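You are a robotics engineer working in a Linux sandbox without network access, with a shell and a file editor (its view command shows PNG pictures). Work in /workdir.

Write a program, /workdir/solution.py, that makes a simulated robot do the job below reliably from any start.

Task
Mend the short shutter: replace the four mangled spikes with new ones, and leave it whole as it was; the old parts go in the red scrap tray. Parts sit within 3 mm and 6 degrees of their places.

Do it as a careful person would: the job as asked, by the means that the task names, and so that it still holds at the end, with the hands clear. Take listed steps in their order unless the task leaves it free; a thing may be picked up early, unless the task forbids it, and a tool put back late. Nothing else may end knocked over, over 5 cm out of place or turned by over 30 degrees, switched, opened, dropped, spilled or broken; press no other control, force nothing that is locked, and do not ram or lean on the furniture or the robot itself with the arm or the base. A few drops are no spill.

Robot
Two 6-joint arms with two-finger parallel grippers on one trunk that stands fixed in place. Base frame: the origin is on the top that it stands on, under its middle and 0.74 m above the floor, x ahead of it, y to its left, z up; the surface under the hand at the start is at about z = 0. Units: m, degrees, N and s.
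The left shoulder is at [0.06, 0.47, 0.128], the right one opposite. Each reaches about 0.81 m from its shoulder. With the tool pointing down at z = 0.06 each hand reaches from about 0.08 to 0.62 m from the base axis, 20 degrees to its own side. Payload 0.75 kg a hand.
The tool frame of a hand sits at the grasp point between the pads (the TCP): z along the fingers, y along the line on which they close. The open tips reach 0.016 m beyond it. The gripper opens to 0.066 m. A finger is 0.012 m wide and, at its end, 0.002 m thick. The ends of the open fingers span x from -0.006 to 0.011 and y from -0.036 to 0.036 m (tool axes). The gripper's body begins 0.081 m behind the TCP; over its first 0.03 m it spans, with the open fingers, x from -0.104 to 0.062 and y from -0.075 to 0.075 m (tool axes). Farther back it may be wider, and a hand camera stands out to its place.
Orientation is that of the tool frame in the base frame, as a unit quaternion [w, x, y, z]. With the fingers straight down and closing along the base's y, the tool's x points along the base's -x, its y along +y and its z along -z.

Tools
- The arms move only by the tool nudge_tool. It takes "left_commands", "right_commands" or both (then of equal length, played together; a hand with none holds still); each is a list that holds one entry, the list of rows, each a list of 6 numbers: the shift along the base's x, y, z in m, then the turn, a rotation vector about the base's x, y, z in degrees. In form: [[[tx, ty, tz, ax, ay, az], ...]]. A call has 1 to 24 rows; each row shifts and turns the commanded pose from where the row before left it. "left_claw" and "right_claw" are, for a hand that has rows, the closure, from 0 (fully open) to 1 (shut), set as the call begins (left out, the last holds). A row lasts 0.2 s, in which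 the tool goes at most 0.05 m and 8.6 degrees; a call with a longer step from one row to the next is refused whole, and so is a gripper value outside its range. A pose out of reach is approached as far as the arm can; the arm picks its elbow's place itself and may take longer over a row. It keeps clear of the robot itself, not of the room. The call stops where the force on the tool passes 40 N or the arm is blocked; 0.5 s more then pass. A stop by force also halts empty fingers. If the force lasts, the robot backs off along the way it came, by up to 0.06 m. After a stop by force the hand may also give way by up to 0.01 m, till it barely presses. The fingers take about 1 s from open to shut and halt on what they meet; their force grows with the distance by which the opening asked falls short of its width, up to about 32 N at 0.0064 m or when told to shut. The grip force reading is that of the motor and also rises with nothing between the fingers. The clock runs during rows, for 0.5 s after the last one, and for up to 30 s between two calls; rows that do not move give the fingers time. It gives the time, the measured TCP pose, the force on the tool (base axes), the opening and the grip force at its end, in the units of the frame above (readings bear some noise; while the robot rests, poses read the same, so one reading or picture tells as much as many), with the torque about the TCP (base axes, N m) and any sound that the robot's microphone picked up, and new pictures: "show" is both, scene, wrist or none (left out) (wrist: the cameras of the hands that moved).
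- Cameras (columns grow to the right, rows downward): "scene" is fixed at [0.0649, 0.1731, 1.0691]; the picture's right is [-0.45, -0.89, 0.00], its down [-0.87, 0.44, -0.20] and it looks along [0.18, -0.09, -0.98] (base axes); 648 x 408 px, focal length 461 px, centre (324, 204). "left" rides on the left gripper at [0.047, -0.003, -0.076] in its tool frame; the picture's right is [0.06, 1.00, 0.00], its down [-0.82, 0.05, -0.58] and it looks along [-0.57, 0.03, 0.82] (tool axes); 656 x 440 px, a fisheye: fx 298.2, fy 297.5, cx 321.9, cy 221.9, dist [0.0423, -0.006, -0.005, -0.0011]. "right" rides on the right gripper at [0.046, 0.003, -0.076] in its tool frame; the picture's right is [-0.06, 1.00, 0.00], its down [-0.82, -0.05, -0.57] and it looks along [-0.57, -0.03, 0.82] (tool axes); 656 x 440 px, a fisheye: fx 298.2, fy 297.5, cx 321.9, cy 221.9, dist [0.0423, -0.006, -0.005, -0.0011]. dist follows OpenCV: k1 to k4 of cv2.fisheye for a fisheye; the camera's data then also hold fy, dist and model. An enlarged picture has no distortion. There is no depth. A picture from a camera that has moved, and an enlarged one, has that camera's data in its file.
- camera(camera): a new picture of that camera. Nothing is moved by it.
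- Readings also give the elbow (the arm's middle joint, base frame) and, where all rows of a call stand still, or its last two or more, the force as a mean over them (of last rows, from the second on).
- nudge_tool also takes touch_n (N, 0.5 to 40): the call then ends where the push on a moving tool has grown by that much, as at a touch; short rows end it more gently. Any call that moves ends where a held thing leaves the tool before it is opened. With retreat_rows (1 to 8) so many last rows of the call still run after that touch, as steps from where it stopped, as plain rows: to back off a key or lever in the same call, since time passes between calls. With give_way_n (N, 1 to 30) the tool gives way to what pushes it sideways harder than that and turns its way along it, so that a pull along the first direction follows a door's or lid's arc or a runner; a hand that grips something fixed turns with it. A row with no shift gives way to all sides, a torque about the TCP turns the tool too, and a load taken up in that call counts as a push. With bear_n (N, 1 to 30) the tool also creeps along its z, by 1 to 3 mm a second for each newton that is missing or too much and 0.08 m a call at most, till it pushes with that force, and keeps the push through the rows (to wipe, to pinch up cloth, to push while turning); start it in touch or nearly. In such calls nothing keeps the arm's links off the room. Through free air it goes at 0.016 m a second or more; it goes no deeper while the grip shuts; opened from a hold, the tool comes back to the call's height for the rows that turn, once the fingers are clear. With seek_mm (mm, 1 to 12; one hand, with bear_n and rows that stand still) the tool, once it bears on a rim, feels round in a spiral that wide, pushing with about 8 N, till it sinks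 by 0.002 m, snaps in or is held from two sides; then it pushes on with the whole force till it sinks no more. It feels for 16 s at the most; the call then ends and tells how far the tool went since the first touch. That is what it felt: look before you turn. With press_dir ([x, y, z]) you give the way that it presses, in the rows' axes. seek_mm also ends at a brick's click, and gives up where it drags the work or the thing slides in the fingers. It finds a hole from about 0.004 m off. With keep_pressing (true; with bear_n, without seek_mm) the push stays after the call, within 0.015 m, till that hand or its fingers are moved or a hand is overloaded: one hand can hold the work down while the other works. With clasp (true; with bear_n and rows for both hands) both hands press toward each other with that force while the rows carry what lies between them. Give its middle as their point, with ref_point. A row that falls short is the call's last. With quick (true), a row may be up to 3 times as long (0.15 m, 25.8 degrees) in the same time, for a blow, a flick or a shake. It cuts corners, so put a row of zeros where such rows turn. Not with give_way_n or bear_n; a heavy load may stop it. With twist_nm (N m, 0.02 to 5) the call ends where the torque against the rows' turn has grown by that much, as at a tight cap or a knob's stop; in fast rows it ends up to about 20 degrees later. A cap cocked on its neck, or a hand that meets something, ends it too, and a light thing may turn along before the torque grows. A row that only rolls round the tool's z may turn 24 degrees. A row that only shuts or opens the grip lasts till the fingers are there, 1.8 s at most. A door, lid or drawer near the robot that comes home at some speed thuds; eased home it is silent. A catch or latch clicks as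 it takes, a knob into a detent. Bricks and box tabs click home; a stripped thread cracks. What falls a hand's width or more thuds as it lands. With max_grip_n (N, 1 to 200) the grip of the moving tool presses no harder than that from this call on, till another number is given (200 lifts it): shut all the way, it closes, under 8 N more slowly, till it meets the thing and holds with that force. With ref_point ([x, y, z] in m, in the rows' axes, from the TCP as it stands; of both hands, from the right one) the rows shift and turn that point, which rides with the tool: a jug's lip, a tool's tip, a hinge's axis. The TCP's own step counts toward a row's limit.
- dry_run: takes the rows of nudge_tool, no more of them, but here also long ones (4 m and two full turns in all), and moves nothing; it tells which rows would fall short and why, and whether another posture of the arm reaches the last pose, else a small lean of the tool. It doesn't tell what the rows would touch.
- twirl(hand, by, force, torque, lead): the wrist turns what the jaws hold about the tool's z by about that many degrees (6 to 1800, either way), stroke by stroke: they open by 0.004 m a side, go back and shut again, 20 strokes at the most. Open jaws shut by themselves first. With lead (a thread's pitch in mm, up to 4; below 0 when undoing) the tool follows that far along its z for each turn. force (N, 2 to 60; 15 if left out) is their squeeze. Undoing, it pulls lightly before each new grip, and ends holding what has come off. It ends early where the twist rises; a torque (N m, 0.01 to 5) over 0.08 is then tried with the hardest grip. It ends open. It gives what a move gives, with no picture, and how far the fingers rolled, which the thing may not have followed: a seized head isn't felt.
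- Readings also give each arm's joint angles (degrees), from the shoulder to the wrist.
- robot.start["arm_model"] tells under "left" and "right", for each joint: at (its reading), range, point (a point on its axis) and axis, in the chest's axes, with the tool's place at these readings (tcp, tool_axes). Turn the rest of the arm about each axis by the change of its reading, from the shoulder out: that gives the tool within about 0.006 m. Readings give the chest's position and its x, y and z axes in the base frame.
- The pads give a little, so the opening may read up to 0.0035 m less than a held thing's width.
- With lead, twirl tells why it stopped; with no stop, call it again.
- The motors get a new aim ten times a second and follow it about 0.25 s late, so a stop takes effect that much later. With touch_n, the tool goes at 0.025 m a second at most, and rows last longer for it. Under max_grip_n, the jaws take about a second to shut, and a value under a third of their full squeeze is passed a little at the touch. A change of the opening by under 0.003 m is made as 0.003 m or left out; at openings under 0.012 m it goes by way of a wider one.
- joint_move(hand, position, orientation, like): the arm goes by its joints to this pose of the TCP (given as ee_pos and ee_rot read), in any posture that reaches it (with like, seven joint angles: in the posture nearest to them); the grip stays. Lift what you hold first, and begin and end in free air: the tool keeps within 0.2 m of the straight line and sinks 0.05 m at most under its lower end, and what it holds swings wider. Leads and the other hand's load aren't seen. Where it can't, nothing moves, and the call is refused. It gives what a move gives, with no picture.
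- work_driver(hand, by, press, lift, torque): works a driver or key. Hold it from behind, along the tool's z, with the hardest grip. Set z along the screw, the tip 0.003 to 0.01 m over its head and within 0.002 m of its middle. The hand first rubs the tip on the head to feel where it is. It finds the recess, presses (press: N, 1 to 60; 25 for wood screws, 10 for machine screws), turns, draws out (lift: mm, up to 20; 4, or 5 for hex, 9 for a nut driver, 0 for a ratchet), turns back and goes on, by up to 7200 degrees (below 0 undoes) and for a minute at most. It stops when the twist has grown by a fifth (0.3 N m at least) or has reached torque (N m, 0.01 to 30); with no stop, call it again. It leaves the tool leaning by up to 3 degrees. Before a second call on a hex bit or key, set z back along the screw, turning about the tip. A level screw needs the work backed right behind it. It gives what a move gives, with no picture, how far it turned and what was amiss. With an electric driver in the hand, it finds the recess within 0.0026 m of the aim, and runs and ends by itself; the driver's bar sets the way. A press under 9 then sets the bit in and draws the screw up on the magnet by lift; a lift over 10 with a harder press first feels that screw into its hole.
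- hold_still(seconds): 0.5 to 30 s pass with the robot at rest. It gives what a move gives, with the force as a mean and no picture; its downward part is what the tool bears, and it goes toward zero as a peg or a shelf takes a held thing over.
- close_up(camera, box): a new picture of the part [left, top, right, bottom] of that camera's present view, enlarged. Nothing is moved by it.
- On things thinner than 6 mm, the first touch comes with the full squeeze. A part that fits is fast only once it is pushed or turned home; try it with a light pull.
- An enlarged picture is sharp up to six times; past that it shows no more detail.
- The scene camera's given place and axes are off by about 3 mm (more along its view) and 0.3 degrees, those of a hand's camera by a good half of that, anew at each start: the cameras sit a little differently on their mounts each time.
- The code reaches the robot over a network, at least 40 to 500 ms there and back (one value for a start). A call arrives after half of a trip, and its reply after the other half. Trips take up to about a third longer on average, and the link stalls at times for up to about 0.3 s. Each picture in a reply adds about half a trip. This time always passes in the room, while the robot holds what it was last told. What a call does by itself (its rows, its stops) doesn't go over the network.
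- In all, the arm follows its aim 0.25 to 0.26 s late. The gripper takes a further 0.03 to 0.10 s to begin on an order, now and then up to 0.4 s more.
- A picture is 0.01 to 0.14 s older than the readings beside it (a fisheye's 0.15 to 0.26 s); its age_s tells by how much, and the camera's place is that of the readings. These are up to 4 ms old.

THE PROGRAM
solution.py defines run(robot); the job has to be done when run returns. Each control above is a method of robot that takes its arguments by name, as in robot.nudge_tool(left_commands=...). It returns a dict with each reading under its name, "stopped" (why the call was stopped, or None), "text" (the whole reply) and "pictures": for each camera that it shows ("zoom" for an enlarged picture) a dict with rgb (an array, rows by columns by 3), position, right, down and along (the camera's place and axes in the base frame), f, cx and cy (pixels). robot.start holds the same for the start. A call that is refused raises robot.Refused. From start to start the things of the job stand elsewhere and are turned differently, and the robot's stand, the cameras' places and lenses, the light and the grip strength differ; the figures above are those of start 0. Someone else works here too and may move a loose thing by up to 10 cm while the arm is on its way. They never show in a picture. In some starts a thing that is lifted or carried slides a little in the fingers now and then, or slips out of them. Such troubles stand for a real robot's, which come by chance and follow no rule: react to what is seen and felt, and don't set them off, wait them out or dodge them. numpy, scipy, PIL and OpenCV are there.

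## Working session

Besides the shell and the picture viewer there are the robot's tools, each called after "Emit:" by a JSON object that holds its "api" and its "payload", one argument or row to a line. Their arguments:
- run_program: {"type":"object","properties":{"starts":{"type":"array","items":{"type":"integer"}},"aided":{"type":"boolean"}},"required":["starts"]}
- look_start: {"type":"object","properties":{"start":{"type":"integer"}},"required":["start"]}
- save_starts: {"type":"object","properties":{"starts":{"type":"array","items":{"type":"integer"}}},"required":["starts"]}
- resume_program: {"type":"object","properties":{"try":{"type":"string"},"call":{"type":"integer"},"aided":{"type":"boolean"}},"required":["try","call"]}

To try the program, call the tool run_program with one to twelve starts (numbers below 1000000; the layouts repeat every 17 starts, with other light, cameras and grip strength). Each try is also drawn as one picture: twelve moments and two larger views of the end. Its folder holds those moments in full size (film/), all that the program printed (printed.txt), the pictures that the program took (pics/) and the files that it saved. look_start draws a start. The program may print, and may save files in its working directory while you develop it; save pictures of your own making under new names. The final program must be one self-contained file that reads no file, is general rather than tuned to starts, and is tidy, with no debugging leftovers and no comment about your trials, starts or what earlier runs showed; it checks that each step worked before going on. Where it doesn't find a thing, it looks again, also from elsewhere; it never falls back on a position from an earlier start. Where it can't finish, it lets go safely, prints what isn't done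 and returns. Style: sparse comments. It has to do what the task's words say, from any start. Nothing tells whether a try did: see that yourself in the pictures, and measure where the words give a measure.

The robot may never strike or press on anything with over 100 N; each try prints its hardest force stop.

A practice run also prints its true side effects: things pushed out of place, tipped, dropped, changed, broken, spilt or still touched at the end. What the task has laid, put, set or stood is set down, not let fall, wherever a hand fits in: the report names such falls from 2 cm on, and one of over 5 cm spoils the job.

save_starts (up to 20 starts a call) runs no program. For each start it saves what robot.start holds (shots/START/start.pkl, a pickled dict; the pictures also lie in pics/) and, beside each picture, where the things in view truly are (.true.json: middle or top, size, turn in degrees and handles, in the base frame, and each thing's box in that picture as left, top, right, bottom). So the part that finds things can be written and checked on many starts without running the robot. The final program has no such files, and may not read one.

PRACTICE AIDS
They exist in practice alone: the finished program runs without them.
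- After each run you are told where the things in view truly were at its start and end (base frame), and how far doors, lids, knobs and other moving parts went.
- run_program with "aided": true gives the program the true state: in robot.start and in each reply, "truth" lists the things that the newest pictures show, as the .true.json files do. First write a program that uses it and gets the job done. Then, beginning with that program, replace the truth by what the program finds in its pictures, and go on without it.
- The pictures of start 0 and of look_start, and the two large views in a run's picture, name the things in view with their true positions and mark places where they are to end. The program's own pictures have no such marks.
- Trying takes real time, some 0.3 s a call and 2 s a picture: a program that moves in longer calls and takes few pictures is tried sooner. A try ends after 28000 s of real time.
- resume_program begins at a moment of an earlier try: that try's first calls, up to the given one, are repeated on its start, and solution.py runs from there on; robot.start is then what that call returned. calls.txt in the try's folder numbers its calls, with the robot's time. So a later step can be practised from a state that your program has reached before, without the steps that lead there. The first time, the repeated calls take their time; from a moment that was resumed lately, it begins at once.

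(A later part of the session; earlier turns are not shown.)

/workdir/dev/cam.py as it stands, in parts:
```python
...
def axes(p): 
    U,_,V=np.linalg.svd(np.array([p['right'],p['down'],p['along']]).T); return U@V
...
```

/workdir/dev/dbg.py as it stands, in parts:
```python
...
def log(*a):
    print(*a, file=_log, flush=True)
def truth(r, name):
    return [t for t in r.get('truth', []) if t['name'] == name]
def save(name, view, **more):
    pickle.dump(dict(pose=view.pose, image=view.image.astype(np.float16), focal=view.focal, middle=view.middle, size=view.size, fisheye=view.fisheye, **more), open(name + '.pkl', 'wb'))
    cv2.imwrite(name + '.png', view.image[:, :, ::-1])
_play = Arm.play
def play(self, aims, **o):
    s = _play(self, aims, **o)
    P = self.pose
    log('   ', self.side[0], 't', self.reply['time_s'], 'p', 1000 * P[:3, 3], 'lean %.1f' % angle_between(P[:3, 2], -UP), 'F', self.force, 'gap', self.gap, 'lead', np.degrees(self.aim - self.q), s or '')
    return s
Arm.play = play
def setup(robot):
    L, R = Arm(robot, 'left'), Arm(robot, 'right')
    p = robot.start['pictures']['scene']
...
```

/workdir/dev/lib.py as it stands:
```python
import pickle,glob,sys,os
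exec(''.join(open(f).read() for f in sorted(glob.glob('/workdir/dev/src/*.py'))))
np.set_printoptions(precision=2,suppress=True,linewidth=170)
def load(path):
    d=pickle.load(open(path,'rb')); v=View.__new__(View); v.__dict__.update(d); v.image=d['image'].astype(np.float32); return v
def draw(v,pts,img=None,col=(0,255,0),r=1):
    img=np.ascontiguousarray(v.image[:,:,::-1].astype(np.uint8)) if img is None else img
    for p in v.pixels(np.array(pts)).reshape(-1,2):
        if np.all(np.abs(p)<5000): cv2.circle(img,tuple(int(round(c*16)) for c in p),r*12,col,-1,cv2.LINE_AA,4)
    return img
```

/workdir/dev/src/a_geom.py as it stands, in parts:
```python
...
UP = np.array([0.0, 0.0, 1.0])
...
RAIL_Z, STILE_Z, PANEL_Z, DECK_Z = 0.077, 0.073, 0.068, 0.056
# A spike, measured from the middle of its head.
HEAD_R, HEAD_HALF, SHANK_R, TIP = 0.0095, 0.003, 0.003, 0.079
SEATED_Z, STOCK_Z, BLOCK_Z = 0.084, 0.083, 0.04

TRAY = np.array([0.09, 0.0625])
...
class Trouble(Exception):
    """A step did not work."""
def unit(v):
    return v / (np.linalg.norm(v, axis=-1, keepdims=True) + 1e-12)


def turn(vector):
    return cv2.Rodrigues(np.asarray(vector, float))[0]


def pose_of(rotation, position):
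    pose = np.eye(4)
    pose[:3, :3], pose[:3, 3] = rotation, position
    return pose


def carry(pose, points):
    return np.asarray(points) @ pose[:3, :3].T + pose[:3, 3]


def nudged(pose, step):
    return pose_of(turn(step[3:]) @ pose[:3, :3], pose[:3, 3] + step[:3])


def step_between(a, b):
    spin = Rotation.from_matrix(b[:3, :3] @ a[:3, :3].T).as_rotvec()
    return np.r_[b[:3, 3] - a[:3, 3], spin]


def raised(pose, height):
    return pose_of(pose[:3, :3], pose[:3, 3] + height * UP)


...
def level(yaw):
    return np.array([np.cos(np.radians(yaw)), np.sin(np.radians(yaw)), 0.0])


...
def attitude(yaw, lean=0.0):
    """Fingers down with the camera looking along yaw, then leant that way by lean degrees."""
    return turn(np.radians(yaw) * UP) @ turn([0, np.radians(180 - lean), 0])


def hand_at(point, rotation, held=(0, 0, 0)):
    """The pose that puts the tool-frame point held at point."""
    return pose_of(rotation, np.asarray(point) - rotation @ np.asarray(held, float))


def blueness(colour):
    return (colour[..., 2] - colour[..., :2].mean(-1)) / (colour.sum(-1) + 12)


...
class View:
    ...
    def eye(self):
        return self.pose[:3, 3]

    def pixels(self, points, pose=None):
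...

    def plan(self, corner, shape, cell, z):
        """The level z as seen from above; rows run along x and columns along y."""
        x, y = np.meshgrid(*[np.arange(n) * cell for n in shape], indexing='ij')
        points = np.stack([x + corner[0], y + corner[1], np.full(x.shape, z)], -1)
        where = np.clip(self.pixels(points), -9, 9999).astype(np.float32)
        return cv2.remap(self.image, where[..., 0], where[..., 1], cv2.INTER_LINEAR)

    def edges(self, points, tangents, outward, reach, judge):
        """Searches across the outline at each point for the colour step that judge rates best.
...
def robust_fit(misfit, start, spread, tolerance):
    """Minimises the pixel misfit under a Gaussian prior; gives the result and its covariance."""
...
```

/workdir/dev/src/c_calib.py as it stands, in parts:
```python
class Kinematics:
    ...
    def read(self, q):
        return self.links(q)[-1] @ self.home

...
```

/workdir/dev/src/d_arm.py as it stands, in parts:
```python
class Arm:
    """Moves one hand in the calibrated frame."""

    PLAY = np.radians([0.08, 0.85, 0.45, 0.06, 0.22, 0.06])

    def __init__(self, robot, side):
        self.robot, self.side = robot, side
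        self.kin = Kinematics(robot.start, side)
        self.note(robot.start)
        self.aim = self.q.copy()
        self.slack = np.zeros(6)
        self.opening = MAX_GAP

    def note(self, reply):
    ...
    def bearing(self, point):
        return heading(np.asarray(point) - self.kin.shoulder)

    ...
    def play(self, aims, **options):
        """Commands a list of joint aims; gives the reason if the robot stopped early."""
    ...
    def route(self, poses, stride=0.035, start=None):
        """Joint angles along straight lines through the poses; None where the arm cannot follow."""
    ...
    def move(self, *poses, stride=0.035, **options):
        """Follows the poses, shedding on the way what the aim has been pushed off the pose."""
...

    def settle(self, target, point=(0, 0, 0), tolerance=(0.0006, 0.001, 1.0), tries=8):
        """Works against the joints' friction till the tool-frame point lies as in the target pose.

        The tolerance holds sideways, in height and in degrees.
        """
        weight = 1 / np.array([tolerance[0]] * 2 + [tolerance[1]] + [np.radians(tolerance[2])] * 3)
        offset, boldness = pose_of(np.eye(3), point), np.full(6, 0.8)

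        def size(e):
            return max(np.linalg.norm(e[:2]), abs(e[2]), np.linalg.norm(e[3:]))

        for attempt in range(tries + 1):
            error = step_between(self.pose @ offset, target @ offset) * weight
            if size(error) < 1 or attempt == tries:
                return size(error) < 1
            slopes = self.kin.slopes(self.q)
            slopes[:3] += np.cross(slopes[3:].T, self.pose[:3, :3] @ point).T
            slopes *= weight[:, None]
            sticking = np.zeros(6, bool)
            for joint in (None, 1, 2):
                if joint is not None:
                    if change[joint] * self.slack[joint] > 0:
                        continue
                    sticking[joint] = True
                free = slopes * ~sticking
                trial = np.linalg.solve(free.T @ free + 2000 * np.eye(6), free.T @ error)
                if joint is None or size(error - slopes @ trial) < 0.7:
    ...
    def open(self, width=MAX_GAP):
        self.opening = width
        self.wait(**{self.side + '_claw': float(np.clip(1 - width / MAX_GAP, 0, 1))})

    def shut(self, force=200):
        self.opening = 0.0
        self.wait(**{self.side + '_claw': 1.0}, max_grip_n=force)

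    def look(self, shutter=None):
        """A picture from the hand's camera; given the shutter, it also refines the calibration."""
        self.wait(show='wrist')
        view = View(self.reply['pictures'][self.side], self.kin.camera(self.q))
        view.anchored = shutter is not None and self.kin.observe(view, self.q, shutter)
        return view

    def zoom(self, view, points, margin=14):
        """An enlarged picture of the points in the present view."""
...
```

View /tmp/m.png

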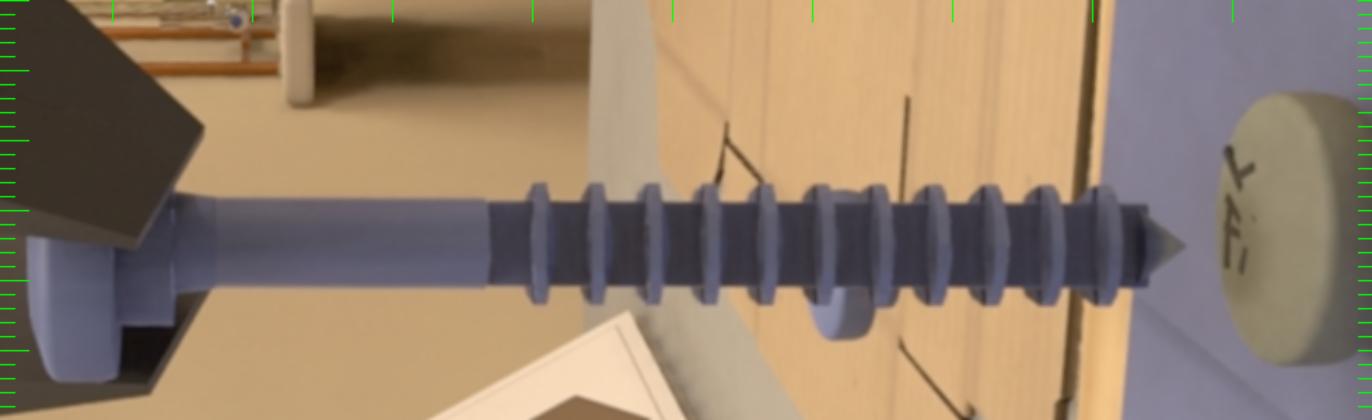

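```bash
cd /workdir/dev; cat > src/b_spike.py <<'E'
def spike_at(head, axis):
    """The frame of a spike, with z from the middle of its head toward its tip."""
    axis = unit(np.asarray(axis, float))
    side = unit(np.cross(axis, np.eye(3)[np.abs(axis).argmin()]))
    return pose_of(np.array([side, np.cross(axis, side), axis]).T, head)


def head_outline(view, spike):
    """Points on the silhouette of the head where the shank does not cross it, with their tangents."""
    angles = np.radians(np.arange(0, 360, 7.5))
    rims = np.vstack([np.c_[r * np.cos(angles), r * np.sin(angles), np.full(48, z)] for z, r in HEAD_PROFILE])
    rims = carry(spike, rims)
    ring = rims[cv2.convexHull(view.pixels(rims).astype(np.float32), returnPoints=False)[:, 0]]
    ring = np.vstack([ring, ring[:1]])
    run = np.r_[0, np.cumsum(np.linalg.norm(np.diff(view.pixels(ring), axis=0), axis=1))]
    at = np.linspace(0, run[-1], 48, endpoint=False)
    points = np.array([np.interp(at, run, c) for c in ring.T]).T
    tangents = unit(np.roll(points, -1, 0) - np.roll(points, 1, 0))
    sight, offset = unit(spike[:3, 3] - view.eye), points - spike[:3, 3]
    side = unit(np.cross(spike[:3, 2], sight))
    clear = (np.abs(offset @ side) > 0.0055) | (offset @ np.cross(sight, side) < 0)
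    return points[clear], tangents[clear]


def contrast(a, b):
    """How unlike two colours are, in brightness and, weighing more, in hue."""
    step = np.log((a + 12) / (b + 12))
    shade = step.mean(-1)
    return np.sqrt(shade ** 2 + 6 * ((step - shade[..., None]) ** 2).sum(-1))


def fit_head(view, spike, shifts, spread, is_colour):
    """Tries the head at all shifts and refines the best one; gives the spike and the share of its outline seen."""
    points, tangents = head_outline(view, spike)
    head = spike[:3, 3]
    outward = unit(np.cross(tangents, points - view.eye))
    outward *= np.sign(((points - head) * outward).sum(1))[:, None]
    within, beyond = (view.at(points + shifts[:, None] + d * outward) for d in (-0.0009, 0.0009))
    score = (np.minimum(contrast(within, beyond), 0.4) * is_colour(within)).mean(1)
    x = shifts[score.argmax()]

    def judge(within, beyond, change):
        strength = contrast(within + change / 2, within - change / 2)
        return strength, is_colour(within) & (strength > 0.015)

    pixel = np.linalg.norm(head - view.eye) / view.focal[0]
    for reach in (0.0016, 0.0008):
        points, tangents = head_outline(view, nudged(spike, np.r_[x, 0, 0, 0]))
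        good, found, across = view.edges(points, tangents, points - head - x, max(reach / pixel, 2), judge)
        points = points - x

        def misfit(x):
            return ((view.pixels(points + x) - found) * across).sum(1)[good]

        x, _ = robust_fit(misfit, x, spread, max(0.00025 / pixel, 0.5))
    share = (np.abs(misfit(x)) < max(0.0004 / pixel, 0.8)).sum() / len(points)
    return nudged(spike, np.r_[x, 0, 0, 0]), share


def fit_axis(view, head, axes):
    """Which of the axes has a shank along it that ends at the tip, and how clearly (at most 1)."""
    sight = unit(head + TIP * axes - view.eye)
    side = unit(np.cross(axes, sight))
    slant = np.maximum(np.linalg.norm(np.cross(axes, sight), axis=1), 0.25)
    end = np.maximum(0.0767 + 0.0029 * np.sqrt(1 - slant ** 2) / slant, 0.078)
    body = np.broadcast_to(np.linspace(0.025, 0.07, 16), (len(axes), 16))
    steps = np.linspace(0.0005, 0.004, 6) / slant[:, None]
    along = np.c_[body, end[:, None] - steps, end[:, None] + steps]
    line = head + along[..., None] * axes[:, None]

    def band(*offsets):
        return np.mean([view.at(line + d * side[:, None]) for d in offsets], axis=0)

    left, right = contrast(band(-0.001, -0.002), band(-0.0055)), contrast(band(0.001, 0.002), band(0.0055))
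    present = np.minimum(left, right)
    present = np.minimum(present / np.maximum(np.median(present[:, :22], axis=1, keepdims=True), 0.2), 1)
    score = 0.5 * present[:, :16].mean(1) + 0.5 * (present[:, 16:22].mean(1) - present[:, 22:].mean(1))
    near = score > score.max() - 0.03
    near &= axes @ axes[score.argmax()] > np.cos(0.05)
    return unit(axes[near].mean(0)), score.max()


def grid(*spans):
    """All combinations of the ranges given as (half width, step)."""
    ranges = [np.arange(-round(half / step), round(half / step) + 1) * step for half, step in spans]
    return np.stack(np.meshgrid(*ranges, indexing='ij'), -1).reshape(-1, len(spans))


def is_new(colour):
    return blueness(colour) > 0.0


def is_old(colour):
    return (blueness(colour) < -0.02) & (colour[..., 1] > 0.8 * colour[..., 0])


E
python3 - <<'E'
import re
p='/workdir/dev/src/a_geom.py'; s=open(p).read()
s=s.replace("HEAD_R, HEAD_HALF, SHANK_R, TIP = 0.0095, 0.003, 0.003, 0.079\n","HEAD_R, HEAD_HALF, SHANK_R, TIP = 0.0095, 0.003, 0.003, 0.079\nHEAD_PROFILE = [(-0.003, 0.006), (-0.0024, 0.0086), (-0.0012, 0.0095), (0.0026, 0.0095), (0.003, 0.0091)]\n")
s=s.replace('''    def plan(self''','''    def at(self, points):
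        """The colours at points in space, given as a table."""
        where = np.clip(self.pixels(points), -9, 9999).astype(np.float32)
        return cv2.remap(self.image, where[..., 0], where[..., 1], cv2.INTER_LINEAR)

    def plan(self''')
s=s.replace('''        points = np.stack([x + corner[0], y + corner[1], np.full(x.shape, z)], -1)
        where = np.clip(self.pixels(points), -9, 9999).astype(np.float32)
        return cv2.remap(self.image, where[..., 0], where[..., 1], cv2.INTER_LINEAR)
''','''        return self.at(np.stack([x + corner[0], y + corner[1], np.full(x.shape, z)], -1))
''')
open(p,'w').write(s)
E
cat > t_sp.py <<'E'
from lib import *
import time
ims=[]
def show(v,sp):
    im=draw(v,head_outline(v,sp)[0]); draw(v,carry(sp,[[0,0,z] for z in (.03,.05,.07,.0795)]),im,(0,0,255),2); ims.append(im)
R='../runs/007_start0/'
for n,col in (('b_old',is_old),('g_new',is_new)):
    v=load(R+n+'.pkl'); sp=spike_at(v.head,-UP)
    t=time.time(); f,sh=fit_head(v,sp,grid((.004,.001),(.004,.001),(.002,.002)),np.eye(3)*.005**2,col); print(n,1000*(f[:3,3]-v.head),sh,time.time()-t); show(v,f)
for n in ('h_new','i_new'):
    v=load(R+n+'.pkl'); T=v.tool; g=np.array([0.004,0,0.009]); d=np.array([np.sin(.44),0,np.cos(.44)])
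    sp=T@spike_at(g,d)
    t=time.time(); f,sh=fit_head(v,sp,grid((.006,.001),(.001,.001),(.006,.001))@T[:3,:3].T,np.eye(3)*.005**2,is_new)
    a=np.radians(grid((25,.5),(5,.4))+[25,0]); axes=np.c_[np.sin(a[:,0])*np.cos(a[:,1]),np.sin(a[:,1]),np.cos(a[:,0])*np.cos(a[:,1])]@T[:3,:3].T
    ax,sc=fit_axis(v,f[:3,3],axes); f=spike_at(f[:3,3],ax); l=np.linalg.inv(T)@f
    print(n,1000*l[:3,3],sh,np.degrees(np.arctan2(l[0,2],l[2,2])),np.degrees(l[1,2]),sc,time.time()-t); show(v,f)
v=load(R+'i_new.pkl'); h=load(R+'b_old.pkl').head
f,sh=fit_head(v,spike_at(h,-UP),grid((.004,.001),(.004,.001),(.002,.002)),np.eye(3)*.005**2,is_old); print(1000*(f[:3,3]-h),sh)
v=load(R+'j_side.pkl')
f,sh=fit_head(v,spike_at(h,-UP),grid((.004,.001),(.004,.001),(.002,.002)),np.eye(3)*.005**2,is_old); print(1000*(f[:3,3]-h),sh)
v=load(R+'c_old.pkl')
f,sh=fit_head(v,spike_at(h,-UP),grid((.004,.001),(.004,.001),(.002,.002)),np.eye(3)*.005**2,is_old); print(1000*(f[:3,3]-h),sh)
cv2.imwrite('/tmp/m.png',cv2.resize(np.hstack([i[:,130:530] for i in ims]),None,fx=.85,fy=.85,interpolation=cv2.INTER_AREA))
E
python3 t_sp.py
```

```text
b_old [-0.68  0.91  1.93] 0.9736842105263158 0.02039623260498047
g_new [1.61 0.33 1.95] 0.7894736842105263 0.015784740447998047
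h_new [-0.32  0.53 13.42] 0.8378378378378378 26.999999999999996 0.7999740062327605 0.91296643 0.09007024765014648
i_new [3.08 0.23 7.66] 1.0 24.29999689284704 0.32000079275115256 0.8465153 0.07810664176940918
[-0.68  0.98  4.58] 0.8461538461538461
[-1.06 -4.54  2.55] 0.7837837837837838
[-0.8   1.04  4.44] 1.0
```

View /tmp/m.png

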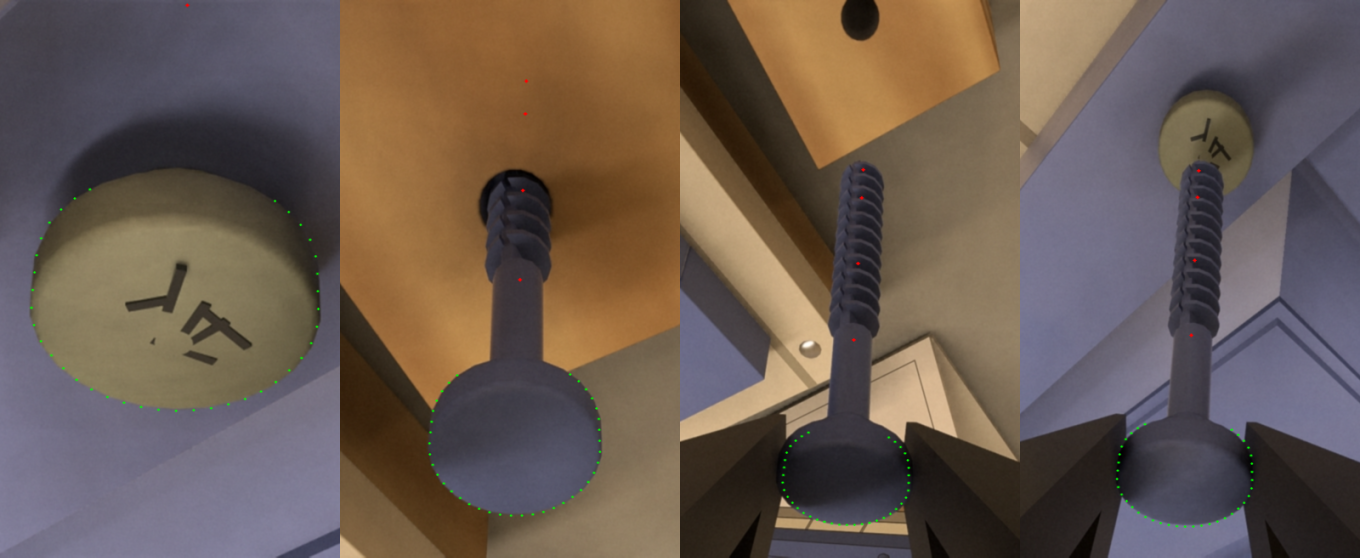

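```bash
cd /workdir/dev; python3 - <<'E'
import json,glob
S=set()
for f in glob.glob('/workdir/shots/*/pics/*scene*.true.json'):
    d=json.load(open(f)); d=d if isinstance(d,list) else d.get('things',d)
    for t in d:
        if 'spike' in t['name']: S.add((t['name'],tuple(t.get('size',()))))
print(S)
E
cat > src/b_spike.py <<'E'
def grid(*spans):
    """All combinations of the ranges given as (half width, step)."""
    ranges = [np.arange(-round(half / step), round(half / step) + 1) * step for half, step in spans]
    return np.stack(np.meshgrid(*ranges, indexing='ij'), -1).reshape(-1, len(spans))


def spike_at(head, axis):
    """The frame of a spike, with z from the middle of its head toward its tip."""
    axis = unit(np.asarray(axis, float))
    side = unit(np.cross(axis, np.eye(3)[np.abs(axis).argmin()]))
    return pose_of(np.array([side, np.cross(axis, side), axis]).T, head)


def is_new(colour):
    return blueness(colour) > 0.0


def is_old(colour):
    return (blueness(colour) < -0.02) & (colour[..., 1] > 0.8 * colour[..., 0])


def unlikeness(step):
    """The size of a colour step, in which hue weighs more than brightness."""
    shade = step.mean(-1)
    return np.sqrt(shade ** 2 + 6 * ((step - shade[..., None]) ** 2).sum(-1))


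def contrast(a, b):
    return unlikeness(np.log((a + 12) / (b + 12)))


def silhouette(view, spike, profile, count):
    """Points round a convex part of the spike, in its frame, with their tangents and outward normals."""
    angles = np.radians(np.arange(0, 360, 7.5))
    rims = np.vstack([np.c_[r * np.cos(angles), r * np.sin(angles), np.full(48, z)] for z, r in profile])
    pixels = view.pixels(carry(spike, rims))
    hull = cv2.convexHull(pixels.astype(np.float32), returnPoints=False)[:, 0]
    hull = np.r_[hull, hull[0]]
    run = np.r_[0, np.cumsum(np.linalg.norm(np.diff(pixels[hull], axis=0), axis=1))]
    points = np.array([np.interp(np.arange(count) / count * run[-1], run, c) for c in rims[hull].T]).T
    tangents = unit(np.roll(points, -1, 0) - np.roll(points, 1, 0))
    outward = unit(np.cross(tangents, points - carry(np.linalg.inv(spike), view.eye)))
    outward *= np.sign(((points - rims.mean(0)) * outward).sum(1))[:, None]
    return np.stack([points, tangents, outward], 1)


def spike_outline(view, spike, parts):
    sight = unit(-carry(np.linalg.inv(spike), view.eye))
    side = unit(np.cross(UP, sight))
    onward = np.cross(sight, side)
    head = silhouette(view, spike, HEAD_PROFILE, 48)
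    lines = [head[(np.abs(head[:, 0] @ side) > 0.0055) | (head[:, 0] @ onward < 0)]]
    if 'shank' in parts:
        shank = silhouette(view, spike, SHANK_PROFILE, 40)
        clear = shank[:, 0] @ onward > (head[:, 0] @ onward).max() + 0.001
        lines.append(shank[clear & (np.abs(shank[:, 2] @ side) > 0.95)])
    if 'tip' in parts:
        tip = silhouette(view, spike, TIP_PROFILE, 32)
        lines.append(tip[tip[:, 2] @ onward > 0.1])
    return np.vstack(lines).transpose(1, 0, 2)


def seek_head(view, spike, shifts, is_colour):
    """The spike at that of the shifts at which its head stands out best."""
    points, _, outward = spike_outline(view, spike, ())
    within, beyond = (view.at(carry(spike, points + d * outward) + shifts[:, None]) for d in (-0.001, 0.001))
    score = (np.minimum(contrast(within, beyond), 0.4) * is_colour(within)).mean(1)
    return nudged(spike, np.r_[shifts[score.argmax()], 0, 0, 0])


def seek_axis(view, head, axes):
    """The spike along that of the axes which has a shank ending at the tip, and how clearly (up to 1)."""
    sight = unit(head + TIP * axes - view.eye)
    side = unit(np.cross(axes, sight))
    slant = np.clip(np.linalg.norm(np.cross(axes, sight), axis=1), 0.25, 1)
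    end = np.maximum(0.0767 + 0.0029 * np.sqrt(1 - slant ** 2) / slant, 0.078)
    body = np.broadcast_to(np.linspace(0.025, 0.07, 16), (len(axes), 16))
    steps = np.linspace(0.0005, 0.004, 6) / slant[:, None]
    line = head + np.c_[body, end[:, None] - steps, end[:, None] + steps][..., None] * axes[:, None]

    def band(*offsets):
        return np.mean([view.at(line + d * side[:, None]) for d in offsets], axis=0)

    present = np.minimum(*[contrast(band(0.001 * s, 0.002 * s), band(0.0055 * s)) for s in (-1, 1)])
    present = np.minimum(present / np.maximum(np.median(present[:, :22], axis=1, keepdims=True), 0.2), 1)
    score = (present[:, :16].mean(1) + present[:, 16:22].mean(1) - present[:, 22:].mean(1)) / 2
    near = (score > score.max() - 0.03) & (axes @ axes[score.argmax()] > np.cos(0.05))
    return spike_at(head, axes[near].mean(0)), score.max()


def fit_spike(view, spike, spread, parts=()):
    """Lays the outline on the edges in view; gives the spike and the share of the outline that agrees."""
    pixel = np.linalg.norm(spike[:3, 3] - view.eye) / view.focal[0]

    def judge(within, beyond, change):
        strength = unlikeness(change) / (within.mean((1, 2))[:, None] + 12)
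        return strength, (strength > 0.012) & (np.maximum(within.max(-1), beyond.max(-1)) > 50)

    x = np.zeros(6)
    for reach in (0.0016, 0.001, 0.0006):
        pose = nudged(spike, x)
        points, tangents, outward = spike_outline(view, pose, parts)
        good, found, across = view.edges(carry(pose, points), tangents @ pose[:3, :3].T,
                                         outward @ pose[:3, :3].T, max(reach / pixel, 2), judge)

        def misfit(x):
            return ((view.pixels(carry(nudged(spike, x), points)) - found) * across).sum(1)[good]

        x, _ = robust_fit(misfit, x, spread, max(reach / 5 / pixel, 0.5))
    return nudged(spike, x), (np.abs(misfit(x)) < max(0.0003 / pixel, 0.7)).sum() / len(points)


E
python3 - <<'E'
p='/workdir/dev/src/a_geom.py'; s=open(p).read()
import re
s=re.sub(r"HEAD_R, HEAD_HALF.*\nHEAD_PROFILE.*\n","""HEAD_R, HEAD_HALF, SHANK_R, TIP = 0.0097, 0.003, 0.0032, 0.079
HEAD_PROFILE = [(-0.003, 0.006), (-0.0024, 0.0088), (-0.0012, HEAD_R), (0.0026, HEAD_R), (0.003, 0.0093)]
SHANK_PROFILE = [(0.011, SHANK_R), (0.027, SHANK_R)]
TIP_PROFILE = [(0.0734, 0.0042), (0.0767, 0.0029), (0.0795, 0.0)]
""",s)
open(p,'w').write(s)
E
cat > t_sp.py <<'E'
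from lib import *
import time
ims=[]
def show(v,sp,parts=()):
    im=draw(v,carry(sp,spike_outline(v,sp,parts)[0])); ims.append(im)
R='../runs/007_start0/'
S=np.diag([.005]*3+[.03]*3)**2
h=load(R+'b_old.pkl').head
for n,col,parts in (('b_old',is_old,()),('c_old',is_old,()),('j_side',is_old,()),('a_old',is_old,()),('f_new',is_new,['shank']),('g_new',is_new,['shank'])):
    v=load(R+n+'.pkl'); h=getattr(v,'head',h); sp=spike_at(h,-UP)
    t=time.time(); f,sh=fit_spike(v,seek_head(v,sp,grid((.004,.001),(.004,.001),(.002,.002)),col),S if parts else np.diag([.005]*3+[.001]*3)**2,parts); print(n,1000*(f[:3,3]-h),f[:3,2]*57,sh,time.time()-t)
    if n=='g_new': show(v,f,parts)
for n in ('h_new','i_new','j_side'):
    v=load(R+n+'.pkl'); T=v.tool; g=np.array([0.004,0,0.009]); d=np.array([np.sin(.44),0,np.cos(.44)])
    sp=T@spike_at(g,d)
    t=time.time(); f=seek_head(v,sp,np.outer(np.arange(-.006,.006,.0005),v.pose[:3,1]),is_new)
    a=np.radians(grid((25,.5),(5,.4))+[25,0]); axes=np.c_[np.sin(a[:,0])*np.cos(a[:,1]),np.sin(a[:,1]),np.cos(a[:,0])*np.cos(a[:,1])]@T[:3,:3].T
    f,sc=seek_axis(v,f[:3,3],axes); l=np.linalg.inv(T)@f
    print(n,1000*l[:3,3],np.degrees(np.arctan2(l[0,2],l[2,2])),np.degrees(l[1,2]),sc,time.time()-t)
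    f,sh=fit_spike(v,f,S,['shank','tip']); l=np.linalg.inv(T)@f
    print(n,1000*l[:3,3],np.degrees(np.arctan2(l[0,2],l[2,2])),np.degrees(l[1,2]),sh,1000*carry(l,[0,0,TIP])); show(v,f,['shank','tip'])
cv2.imwrite('/tmp/m.png',cv2.resize(np.hstack([i[:,200:460] for i in ims]),None,fx=1,fy=1,interpolation=cv2.INTER_AREA))
E
python3 t_sp.py
```

```text
{('blue spike', (0.019, 0.019, 0.082)), ('spike tray', (0.119, 0.174)), ('mangled spike', (0.019, 0.019, 0.082))}
b_old [0.16 0.06 0.89] [ -0.04   0.02 -57.  ] 0.8947368421052632 0.02531123161315918
c_old [ 0.46 -0.35  0.44] [ -0.   0. -57.] 1.0 0.012857198715209961
j_side [0.25 0.65 0.4 ] [ -0.    -0.01 -57.  ] 0.8947368421052632 0.012923240661621094
a_old [ 0.51 -0.74 -0.13] [ -0.   0. -57.] 1.0 0.014989376068115234
f_new [ 2.63 -0.55  0.09] [ -0.68  -0.22 -57.  ] 1.0 0.016303300857543945
g_new [ 2.21 -0.    1.25] [ -2.39   0.81 -56.94] 1.0 0.023012876510620117
h_new [3.18 0.05 8.42] 24.250015232576246 0.9999587471894896 0.9115636 0.0430600643157959
h_new [2.03 0.25 9.71] 25.60914531604734 0.871810641107232 0.8181818181818182 [36.17  1.45 80.94]
i_new [3.18 0.05 8.42] 24.249993907489213 0.4000005582864765 0.8561971 0.048140764236450195
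i_new [1.99 0.25 9.83] 25.683842236290527 0.8803407465173194 0.7922077922077922 [36.22  1.46 81.02]
j_side [2.62 0.46 5.82] 25.099935106470628 1.1199489579107107 0.8535403 0.050878047943115234
j_side [ 1.89 -2.14  7.15] 24.998407789591475 3.480336015677503 0.4578313253012048 [35.21  2.65 78.62]
```

View /tmp/m.png

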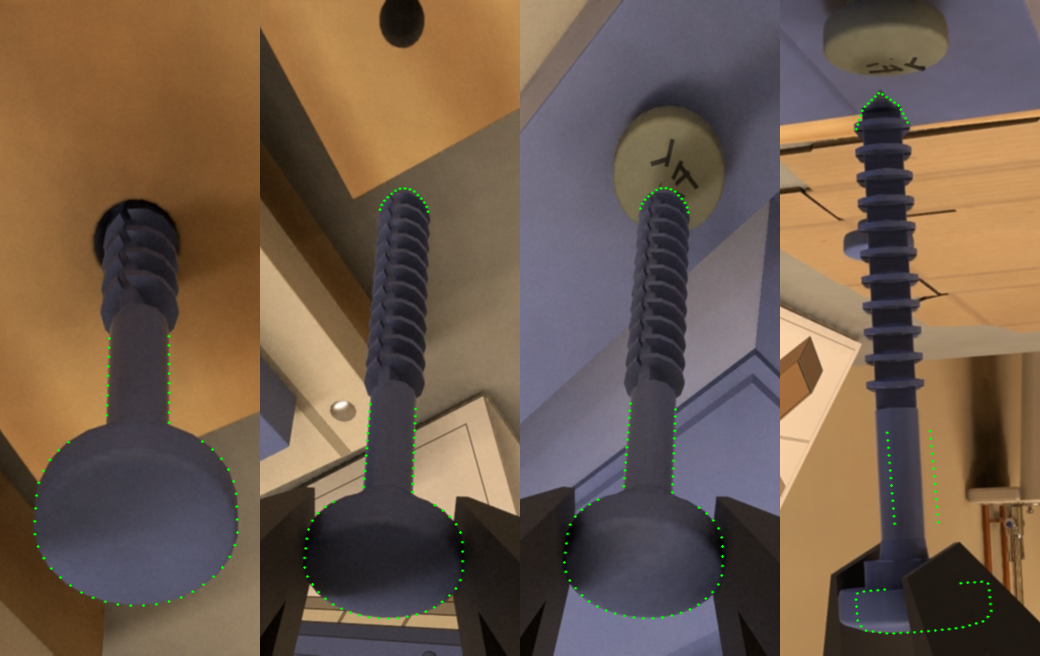

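```bash
cd /workdir/dev; sed -i 's/HEAD_R, HEAD_HALF, SHANK_R, TIP = 0.0097, 0.003, 0.0032, 0.079/HEAD_R, HEAD_HALF, SHANK_R, TIP = 0.0097, 0.003, 0.00315, 0.079/' src/a_geom.py
python3 - <<'E'
p='/workdir/dev/src/d_arm.py'; s=open(p).read()
s=s.replace('''    PLAY = np.radians([0.08, 0.85, 0.45, 0.06, 0.22, 0.06])
''','''    PLAY = np.radians([0.08, 0.85, 0.45, 0.06, 0.22, 0.06])
    STIFFNESS = np.array([80, 80, 80, 10, 10, 10])
''')
s=s.replace('''    def settle(self''','''    def glide(self, *poses, stride=0.008, **options):
        """Follows the poses closely, taking up the joints' friction ahead of each step."""
        path = self.route(poses, stride)
        if path is None:
            raise Trouble('the %s arm cannot reach there' % self.side)
        bias, slack, aims = self.aim - self.q - self.slack, self.slack, []
        for before, q in zip([self.q] + path, path):
            slack = np.clip(slack + 8 * (q - before), -self.PLAY, self.PLAY)
            aims.append(q + bias + slack)
        return self.play(aims, **options)

    def slopes(self, point):
        """How the tool-frame point shifts and turns with each joint."""
        slopes = self.kin.slopes(self.q)
        slopes[:3] += np.cross(slopes[3:].T, self.pose[:3, :3] @ point).T
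        return slopes

    def strain(self, force, point):
        """How far the joints' aim has to lead for the tool-frame point to exert the force."""
        bend = self.slopes(point)[:3].T @ force / self.STIFFNESS
        return bend + np.clip(bend, -self.PLAY, self.PLAY)

    def settle(self''')
s=s.replace('''            slopes = self.kin.slopes(self.q)
            slopes[:3] += np.cross(slopes[3:].T, self.pose[:3, :3] @ point).T
            slopes *= weight[:, None]
''','''            slopes = self.slopes(point) * weight[:, None]
''')
open(p,'w').write(s)
p='/workdir/dev/dbg.py'; s=open(p).read()
s=s.replace('''    P = self.pose
''','''    P = self.pose
    _rec.append(dict(side=self.side, aim=self.aim, q=self.q, slack=self.slack, F=self.force, T=self.reply[self.side + '_torque'], J=self.kin.slopes(self.q), t=self.reply['time_s'], stop=s, gap=self.gap)); pickle.dump(_rec, open('rec.pkl', 'wb'))
    snd = [l for l in self.reply['text'].split('\\n') if 'sound' in l or 'heard' in l or 'click' in l or 'thud' in l]
    if snd: log('   SOUND', snd, [k for k in self.reply if 'left' not in k and 'right' not in k])
''').replace("_play = Arm.play","_rec = []\n_play = Arm.play").replace("view.image[:, :, ::-1])","view.image[:, :, ::-1].astype(np.uint8))")
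open(p,'w').write(s)
E
cat > exp2.py <<'E'
def grip_point(lean, below):
    a = np.radians(lean)
    return np.array([0.0045, 0, 0.0163 - (below - 0.0045 * np.sin(a)) / np.cos(a)])
def tr(A, name, near=None):
    l = truth(A.reply, name)
    if near is not None and l: l = [min(l, key=lambda t: np.linalg.norm(np.array(t['centre'][:2]) - near[:2]))]
    return [(t['centre'], t.get('tilt'), t.get('yaw')) for t in l]
def in_hand(A, sh, guess, name):
    v = A.look(sh); T = A.pose; sp = T @ guess
    z = A.zoom(v, carry(sp, [[0, 0, -0.012], [0, 0, TIP + 0.02]]), 30); save(name, z, tool=T, guess=guess)
    f = seek_head(z, sp, np.outer(np.arange(-.006, .006, .0005), z.pose[:3, 1]), is_new)
    a = np.radians(grid((20, .5), (4, .4))) + [np.arctan2(guess[0, 2], guess[2, 2]), 0]
    axes = np.c_[np.sin(a[:, 0]) * np.cos(a[:, 1]), np.sin(a[:, 1]), np.cos(a[:, 0]) * np.cos(a[:, 1])] @ T[:3, :3].T
    f, sc = seek_axis(z, f[:3, 3], axes)
    f, s = fit_spike(z, f, np.diag([.005] * 3 + [.03] * 3) ** 2, ['shank', 'tip']); l = np.linalg.inv(T) @ f
    log(name, v.anchored, 1000 * l[:3, 3], np.degrees(np.arctan2(l[0, 2], l[2, 2])), np.degrees(l[1, 2]), sc, s)
    return l
def run(robot):
    L, R, sh = setup(robot)
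    hole = carry(sh, [-0.09, 0.14, SEATED_Z])
    g = grip_point(0, 0.0068)
    T = hand_at(hole, attitude(L.bearing(hole), 0), g)
    L.open(0.034)
    L.move(raised(T, 0.06), raised(T, 0.025))
    v = L.look(sh)
    L.glide(raised(T, 0.012)); L.settle(raised(T, 0.012), g, (0.001, 0.004, 1.5))
    L.glide(T); L.settle(T, g, (0.0015, 0.001, 1.5), 2)
    L.shut()
    base, z0 = L.q + (L.aim - L.q - L.slack), L.pose[2, 3]
    for F in range(4, 36, 3):
        L.play(np.linspace(L.aim, base + L.strain(F * UP, g), 3)[1:]); log('pull', F, tr(L, 'mangled spike', hole))
        if L.pose[2, 3] - z0 > 0.007: break
    L.glide(raised(T, 0.04)); L.glide(raised(T, 0.1), stride=0.012)
    v = L.look(sh); z = L.zoom(v, carry(L.pose, [g, g + TIP * UP]), 40); save('c_old', z, tool=L.pose)
    yaw = -90; d = level(yaw)
    tip = carry(sh, [0, -0.095, PANEL_Z + 0.003])
    def at(elev, drag, lean=45): return hand_at(tip - d * (drag + TIP * np.cos(np.radians(elev))) + UP * TIP * np.sin(np.radians(elev)), attitude(yaw, lean), g)
    L.move(raised(at(45, 0), 0.06), raised(at(45, 0), 0.02))
    L.glide(raised(at(45, -0.003), 0.006))
    L.shut(10)
    for k, e in enumerate((40, 32, 24, 16, 10, 6)):
        L.glide(at(e, 0.002 * (k + 1), 45 - 3 * k), stride=0.006); log(e, tr(L, 'mangled spike', tip), L.gap)
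    v = L.look(sh); save('d_old', v)
    L.open(0.03); L.move(raised(L.pose, 0.08))
    v = L.look(sh); save('e_old', v); log(tr(L, 'mangled spike', tip))
    # new spike
    t = max(truth(robot.start, 'blue spike'), key=lambda t: t['centre'][0])['centre']
    head = np.array([t[0], t[1], STOCK_Z]) + np.r_[sh[:2, 3] - [0.348, 0.1], 0]
    g = np.array([0.004, 0, 0.009]); rot = attitude(L.bearing(head) - 20, 25)
    T = hand_at(head, rot, g)
    L.open(0.04)
    L.move(raised(T, 0.08), raised(T, 0.03))
    v = L.look(sh); z = L.zoom(v, [head, head - 0.045 * UP], 40)
    f, s = fit_spike(z, seek_head(z, spike_at(head, -UP), grid((.008, .001), (.008, .001), (0, 1)), is_new), np.diag([.005] * 3 + [.03] * 3) ** 2, ['shank'])
    log('stock', 1000 * (f[:3, 3] - head), s); T = hand_at(f[:3, 3], rot, g)
    L.glide(raised(T, 0.012)); L.settle(raised(T, 0.012), g, (0.0012, 0.004, 1.5), 3)
    L.glide(T); L.settle(T, g, (0.0015, 0.0015, 1.5), 2)
    L.shut(); guess = np.linalg.inv(L.pose) @ f
    L.glide(raised(T, 0.02)); L.glide(raised(T, 0.05)); L.move(raised(T, 0.11))
    held = in_hand(L, sh, guess, 'h_new')
    def over(height, held):
        rot = attitude(L.bearing(hole), 25); ax = rot @ held[:3, 2]; rot = turn(np.cross(ax, -UP)) @ rot
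        return hand_at(np.r_[hole[:2], RAIL_Z + height], rot, carry(held, [0, 0, TIP]))
    L.move(over(0.05, held), over(0.025, held))
    held = in_hand(L, sh, held, 'i_new'); tp = carry(held, [0, 0, TIP])
    L.glide(over(0.006, held)); log('settle', L.settle(over(0.006, held), tp, (0.001, 0.003, 1), 5))
    in_hand(L, sh, held, 'j_new')
    for h in (-0.002, -0.01, -0.02, -0.03, -0.04, -0.05, -0.055, -0.06, -0.064, -0.068):
        L.glide(over(h, held), stride=0.005); log('in', h, step_between(L.pose, over(h, held)) * _U, tr(L, 'blue spike', hole))
    v = L.look(sh); save('k_new', L.zoom(v, [hole], 60))
    L.open(0.034); L.glide(raised(L.pose, 0.03)); log(tr(L, 'blue spike', hole))
    g = np.array([0.004, 0, 0.0163]); T = hand_at(hole + 0.003 * UP, attitude(L.bearing(hole), 0), g)
    L.move(raised(T, 0.045)); v = L.look(sh); save('l_new', L.zoom(v, [hole], 45), head=hole)
    L.shut(); L.glide(raised(T, 0.02)); L.settle(raised(T, 0.02), g, (0.0012, 0.004, 1.5), 3)
    L.glide(raised(T, -0.003), stride=0.004, touch_n=4)
    base = L.aim - L.slack
    for F in range(4, 34, 4):
        L.play(np.linspace(L.aim, base + L.strain(-F * UP, g), 3)[1:]); log('push', F, tr(L, 'blue spike', hole))
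    L.play(np.linspace(L.aim, base, 4)[1:]); L.move(raised(T, 0.045)); L.open(0.04)
    v = L.look(sh); save('m_new', L.zoom(v, [hole], 45), head=hole)
    L.move(pose_of(attitude(-20, 0), [0.3, 0.42, 0.28]))
    R.move(pose_of(attitude(70, 20), [0.32, -0.02, 0.17]))
    v = R.look(sh); save('n_lying', v); log(truth(R.reply, 'mangled spike'))
    R.move(pose_of(attitude(0, 0), [0.33, -0.22, 0.2]))
    v = R.look(sh); save('o_tray', v); log([t for t in R.reply['truth'] if 'tray' in t['name']])
E
cat src/*.py dbg.py exp2.py > ../solution.py
```

```text
(no output)
```

Emit:
{"api": "run_program", "payload": {
  "starts": [0],
  "aided": true
}}

```text
start 0: the program ran to its end; ended at 124 s after 99 calls; force stops 3, the hardest at 41 N; side effects: none; picture: runs/008_start0/film.png
truly, at the start (base frame, m): short shutter middle [0.348, 0.1, 0.067], turned -90.0 degrees; blue spike middle [0.252, 0.382, 0.045], turned -94.0 degrees; blue spike middle [0.301, 0.378, 0.045], turned -94.0 degrees; blue spike middle [0.353, 0.374, 0.045], turned -94.0 degrees; blue spike middle [0.407, 0.37, 0.045], turned -94.0 degrees; mangled spike middle [0.258, 0.24, 0.046], turned -90.0 degrees; mangled spike middle [0.438, 0.24, 0.046], turned -90.0 degrees; mangled spike middle [0.258, -0.04, 0.046], turned -90.0 degrees; mangled spike middle [0.438, -0.04, 0.046], turned -90.0 degrees; spike tray top [0.325, -0.214, 0.004], turned -78.0 degrees; tank cover middle [0.433, -0.425, 0.02], turned -90.0 degrees; thumb nut middle [0.288, -0.452, 0.008], turned -90.0 degrees; thumb nut middle [0.288, -0.51, 0.008], turned -90.0 degrees; thumb nut middle [0.288, -0.394, 0.008], turned -90.0 degrees; paint tank middle [0.328, -0.645, 0.071], turned -90.0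 degrees; thumb nut middle [0.288, -0.336, 0.008], turned -90.0 degrees
truly, at the end (base frame, m): short shutter middle [0.347, 0.1, 0.067], turned -90.0 degrees; blue spike middle [0.248, 0.382, 0.045], turned -94.0 degrees; blue spike middle [0.301, 0.378, 0.045], turned -94.0 degrees; blue spike middle [0.353, 0.374, 0.045], turned -94.0 degrees; blue spike middle [0.258, 0.24, 0.046], turned -101.0 degrees; mangled spike middle [0.346, 0.057, 0.08], turned -175.0 degrees; mangled spike middle [0.438, 0.24, 0.046], turned -90.0 degrees; mangled spike middle [0.258, -0.04, 0.046], turned -90.0 degrees; mangled spike middle [0.438, -0.04, 0.046], turned -90.0 degrees; spike tray top [0.325, -0.214, 0.004], turned -78.0 degrees; red scrap tray middle [0.325, -0.214, 0.014], turned -78.0 degrees; thumb nut middle [0.288, -0.336, 0.008], turned -90.0 degrees; thumb nut middle [0.288, -0.394, 0.008], turned -90.0 degrees; tank cover middle [0.433, -0.425, 0.02], turned -90.0 degrees; drilled block middle [0.327, 0.376, 0.02], turned -94.0 degrees; thumb nut middle [0.288, -0.452, 0.008], turned -90.0 degrees
truly, parts that move: flat brown box inner wall turns from 90 (shut) to 0 (open) degrees: -0 at the start, -0 to -0 on the way, -0 at the end; flat brown box wall top turns from 90 (shut) to 0 (open) degrees: -0 at the start, -0 to -0 on the way, -0 at the end; flat brown box front wall turns from 90 (shut) to 0 (open) degrees: -0 at the start, -0 to -0 on the way, -0 at the end; flat brown box right front ear turns from 90 (shut) to 0 (open) degrees: -0 at the start, -0 to -0 on the way, -0 at the end
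```

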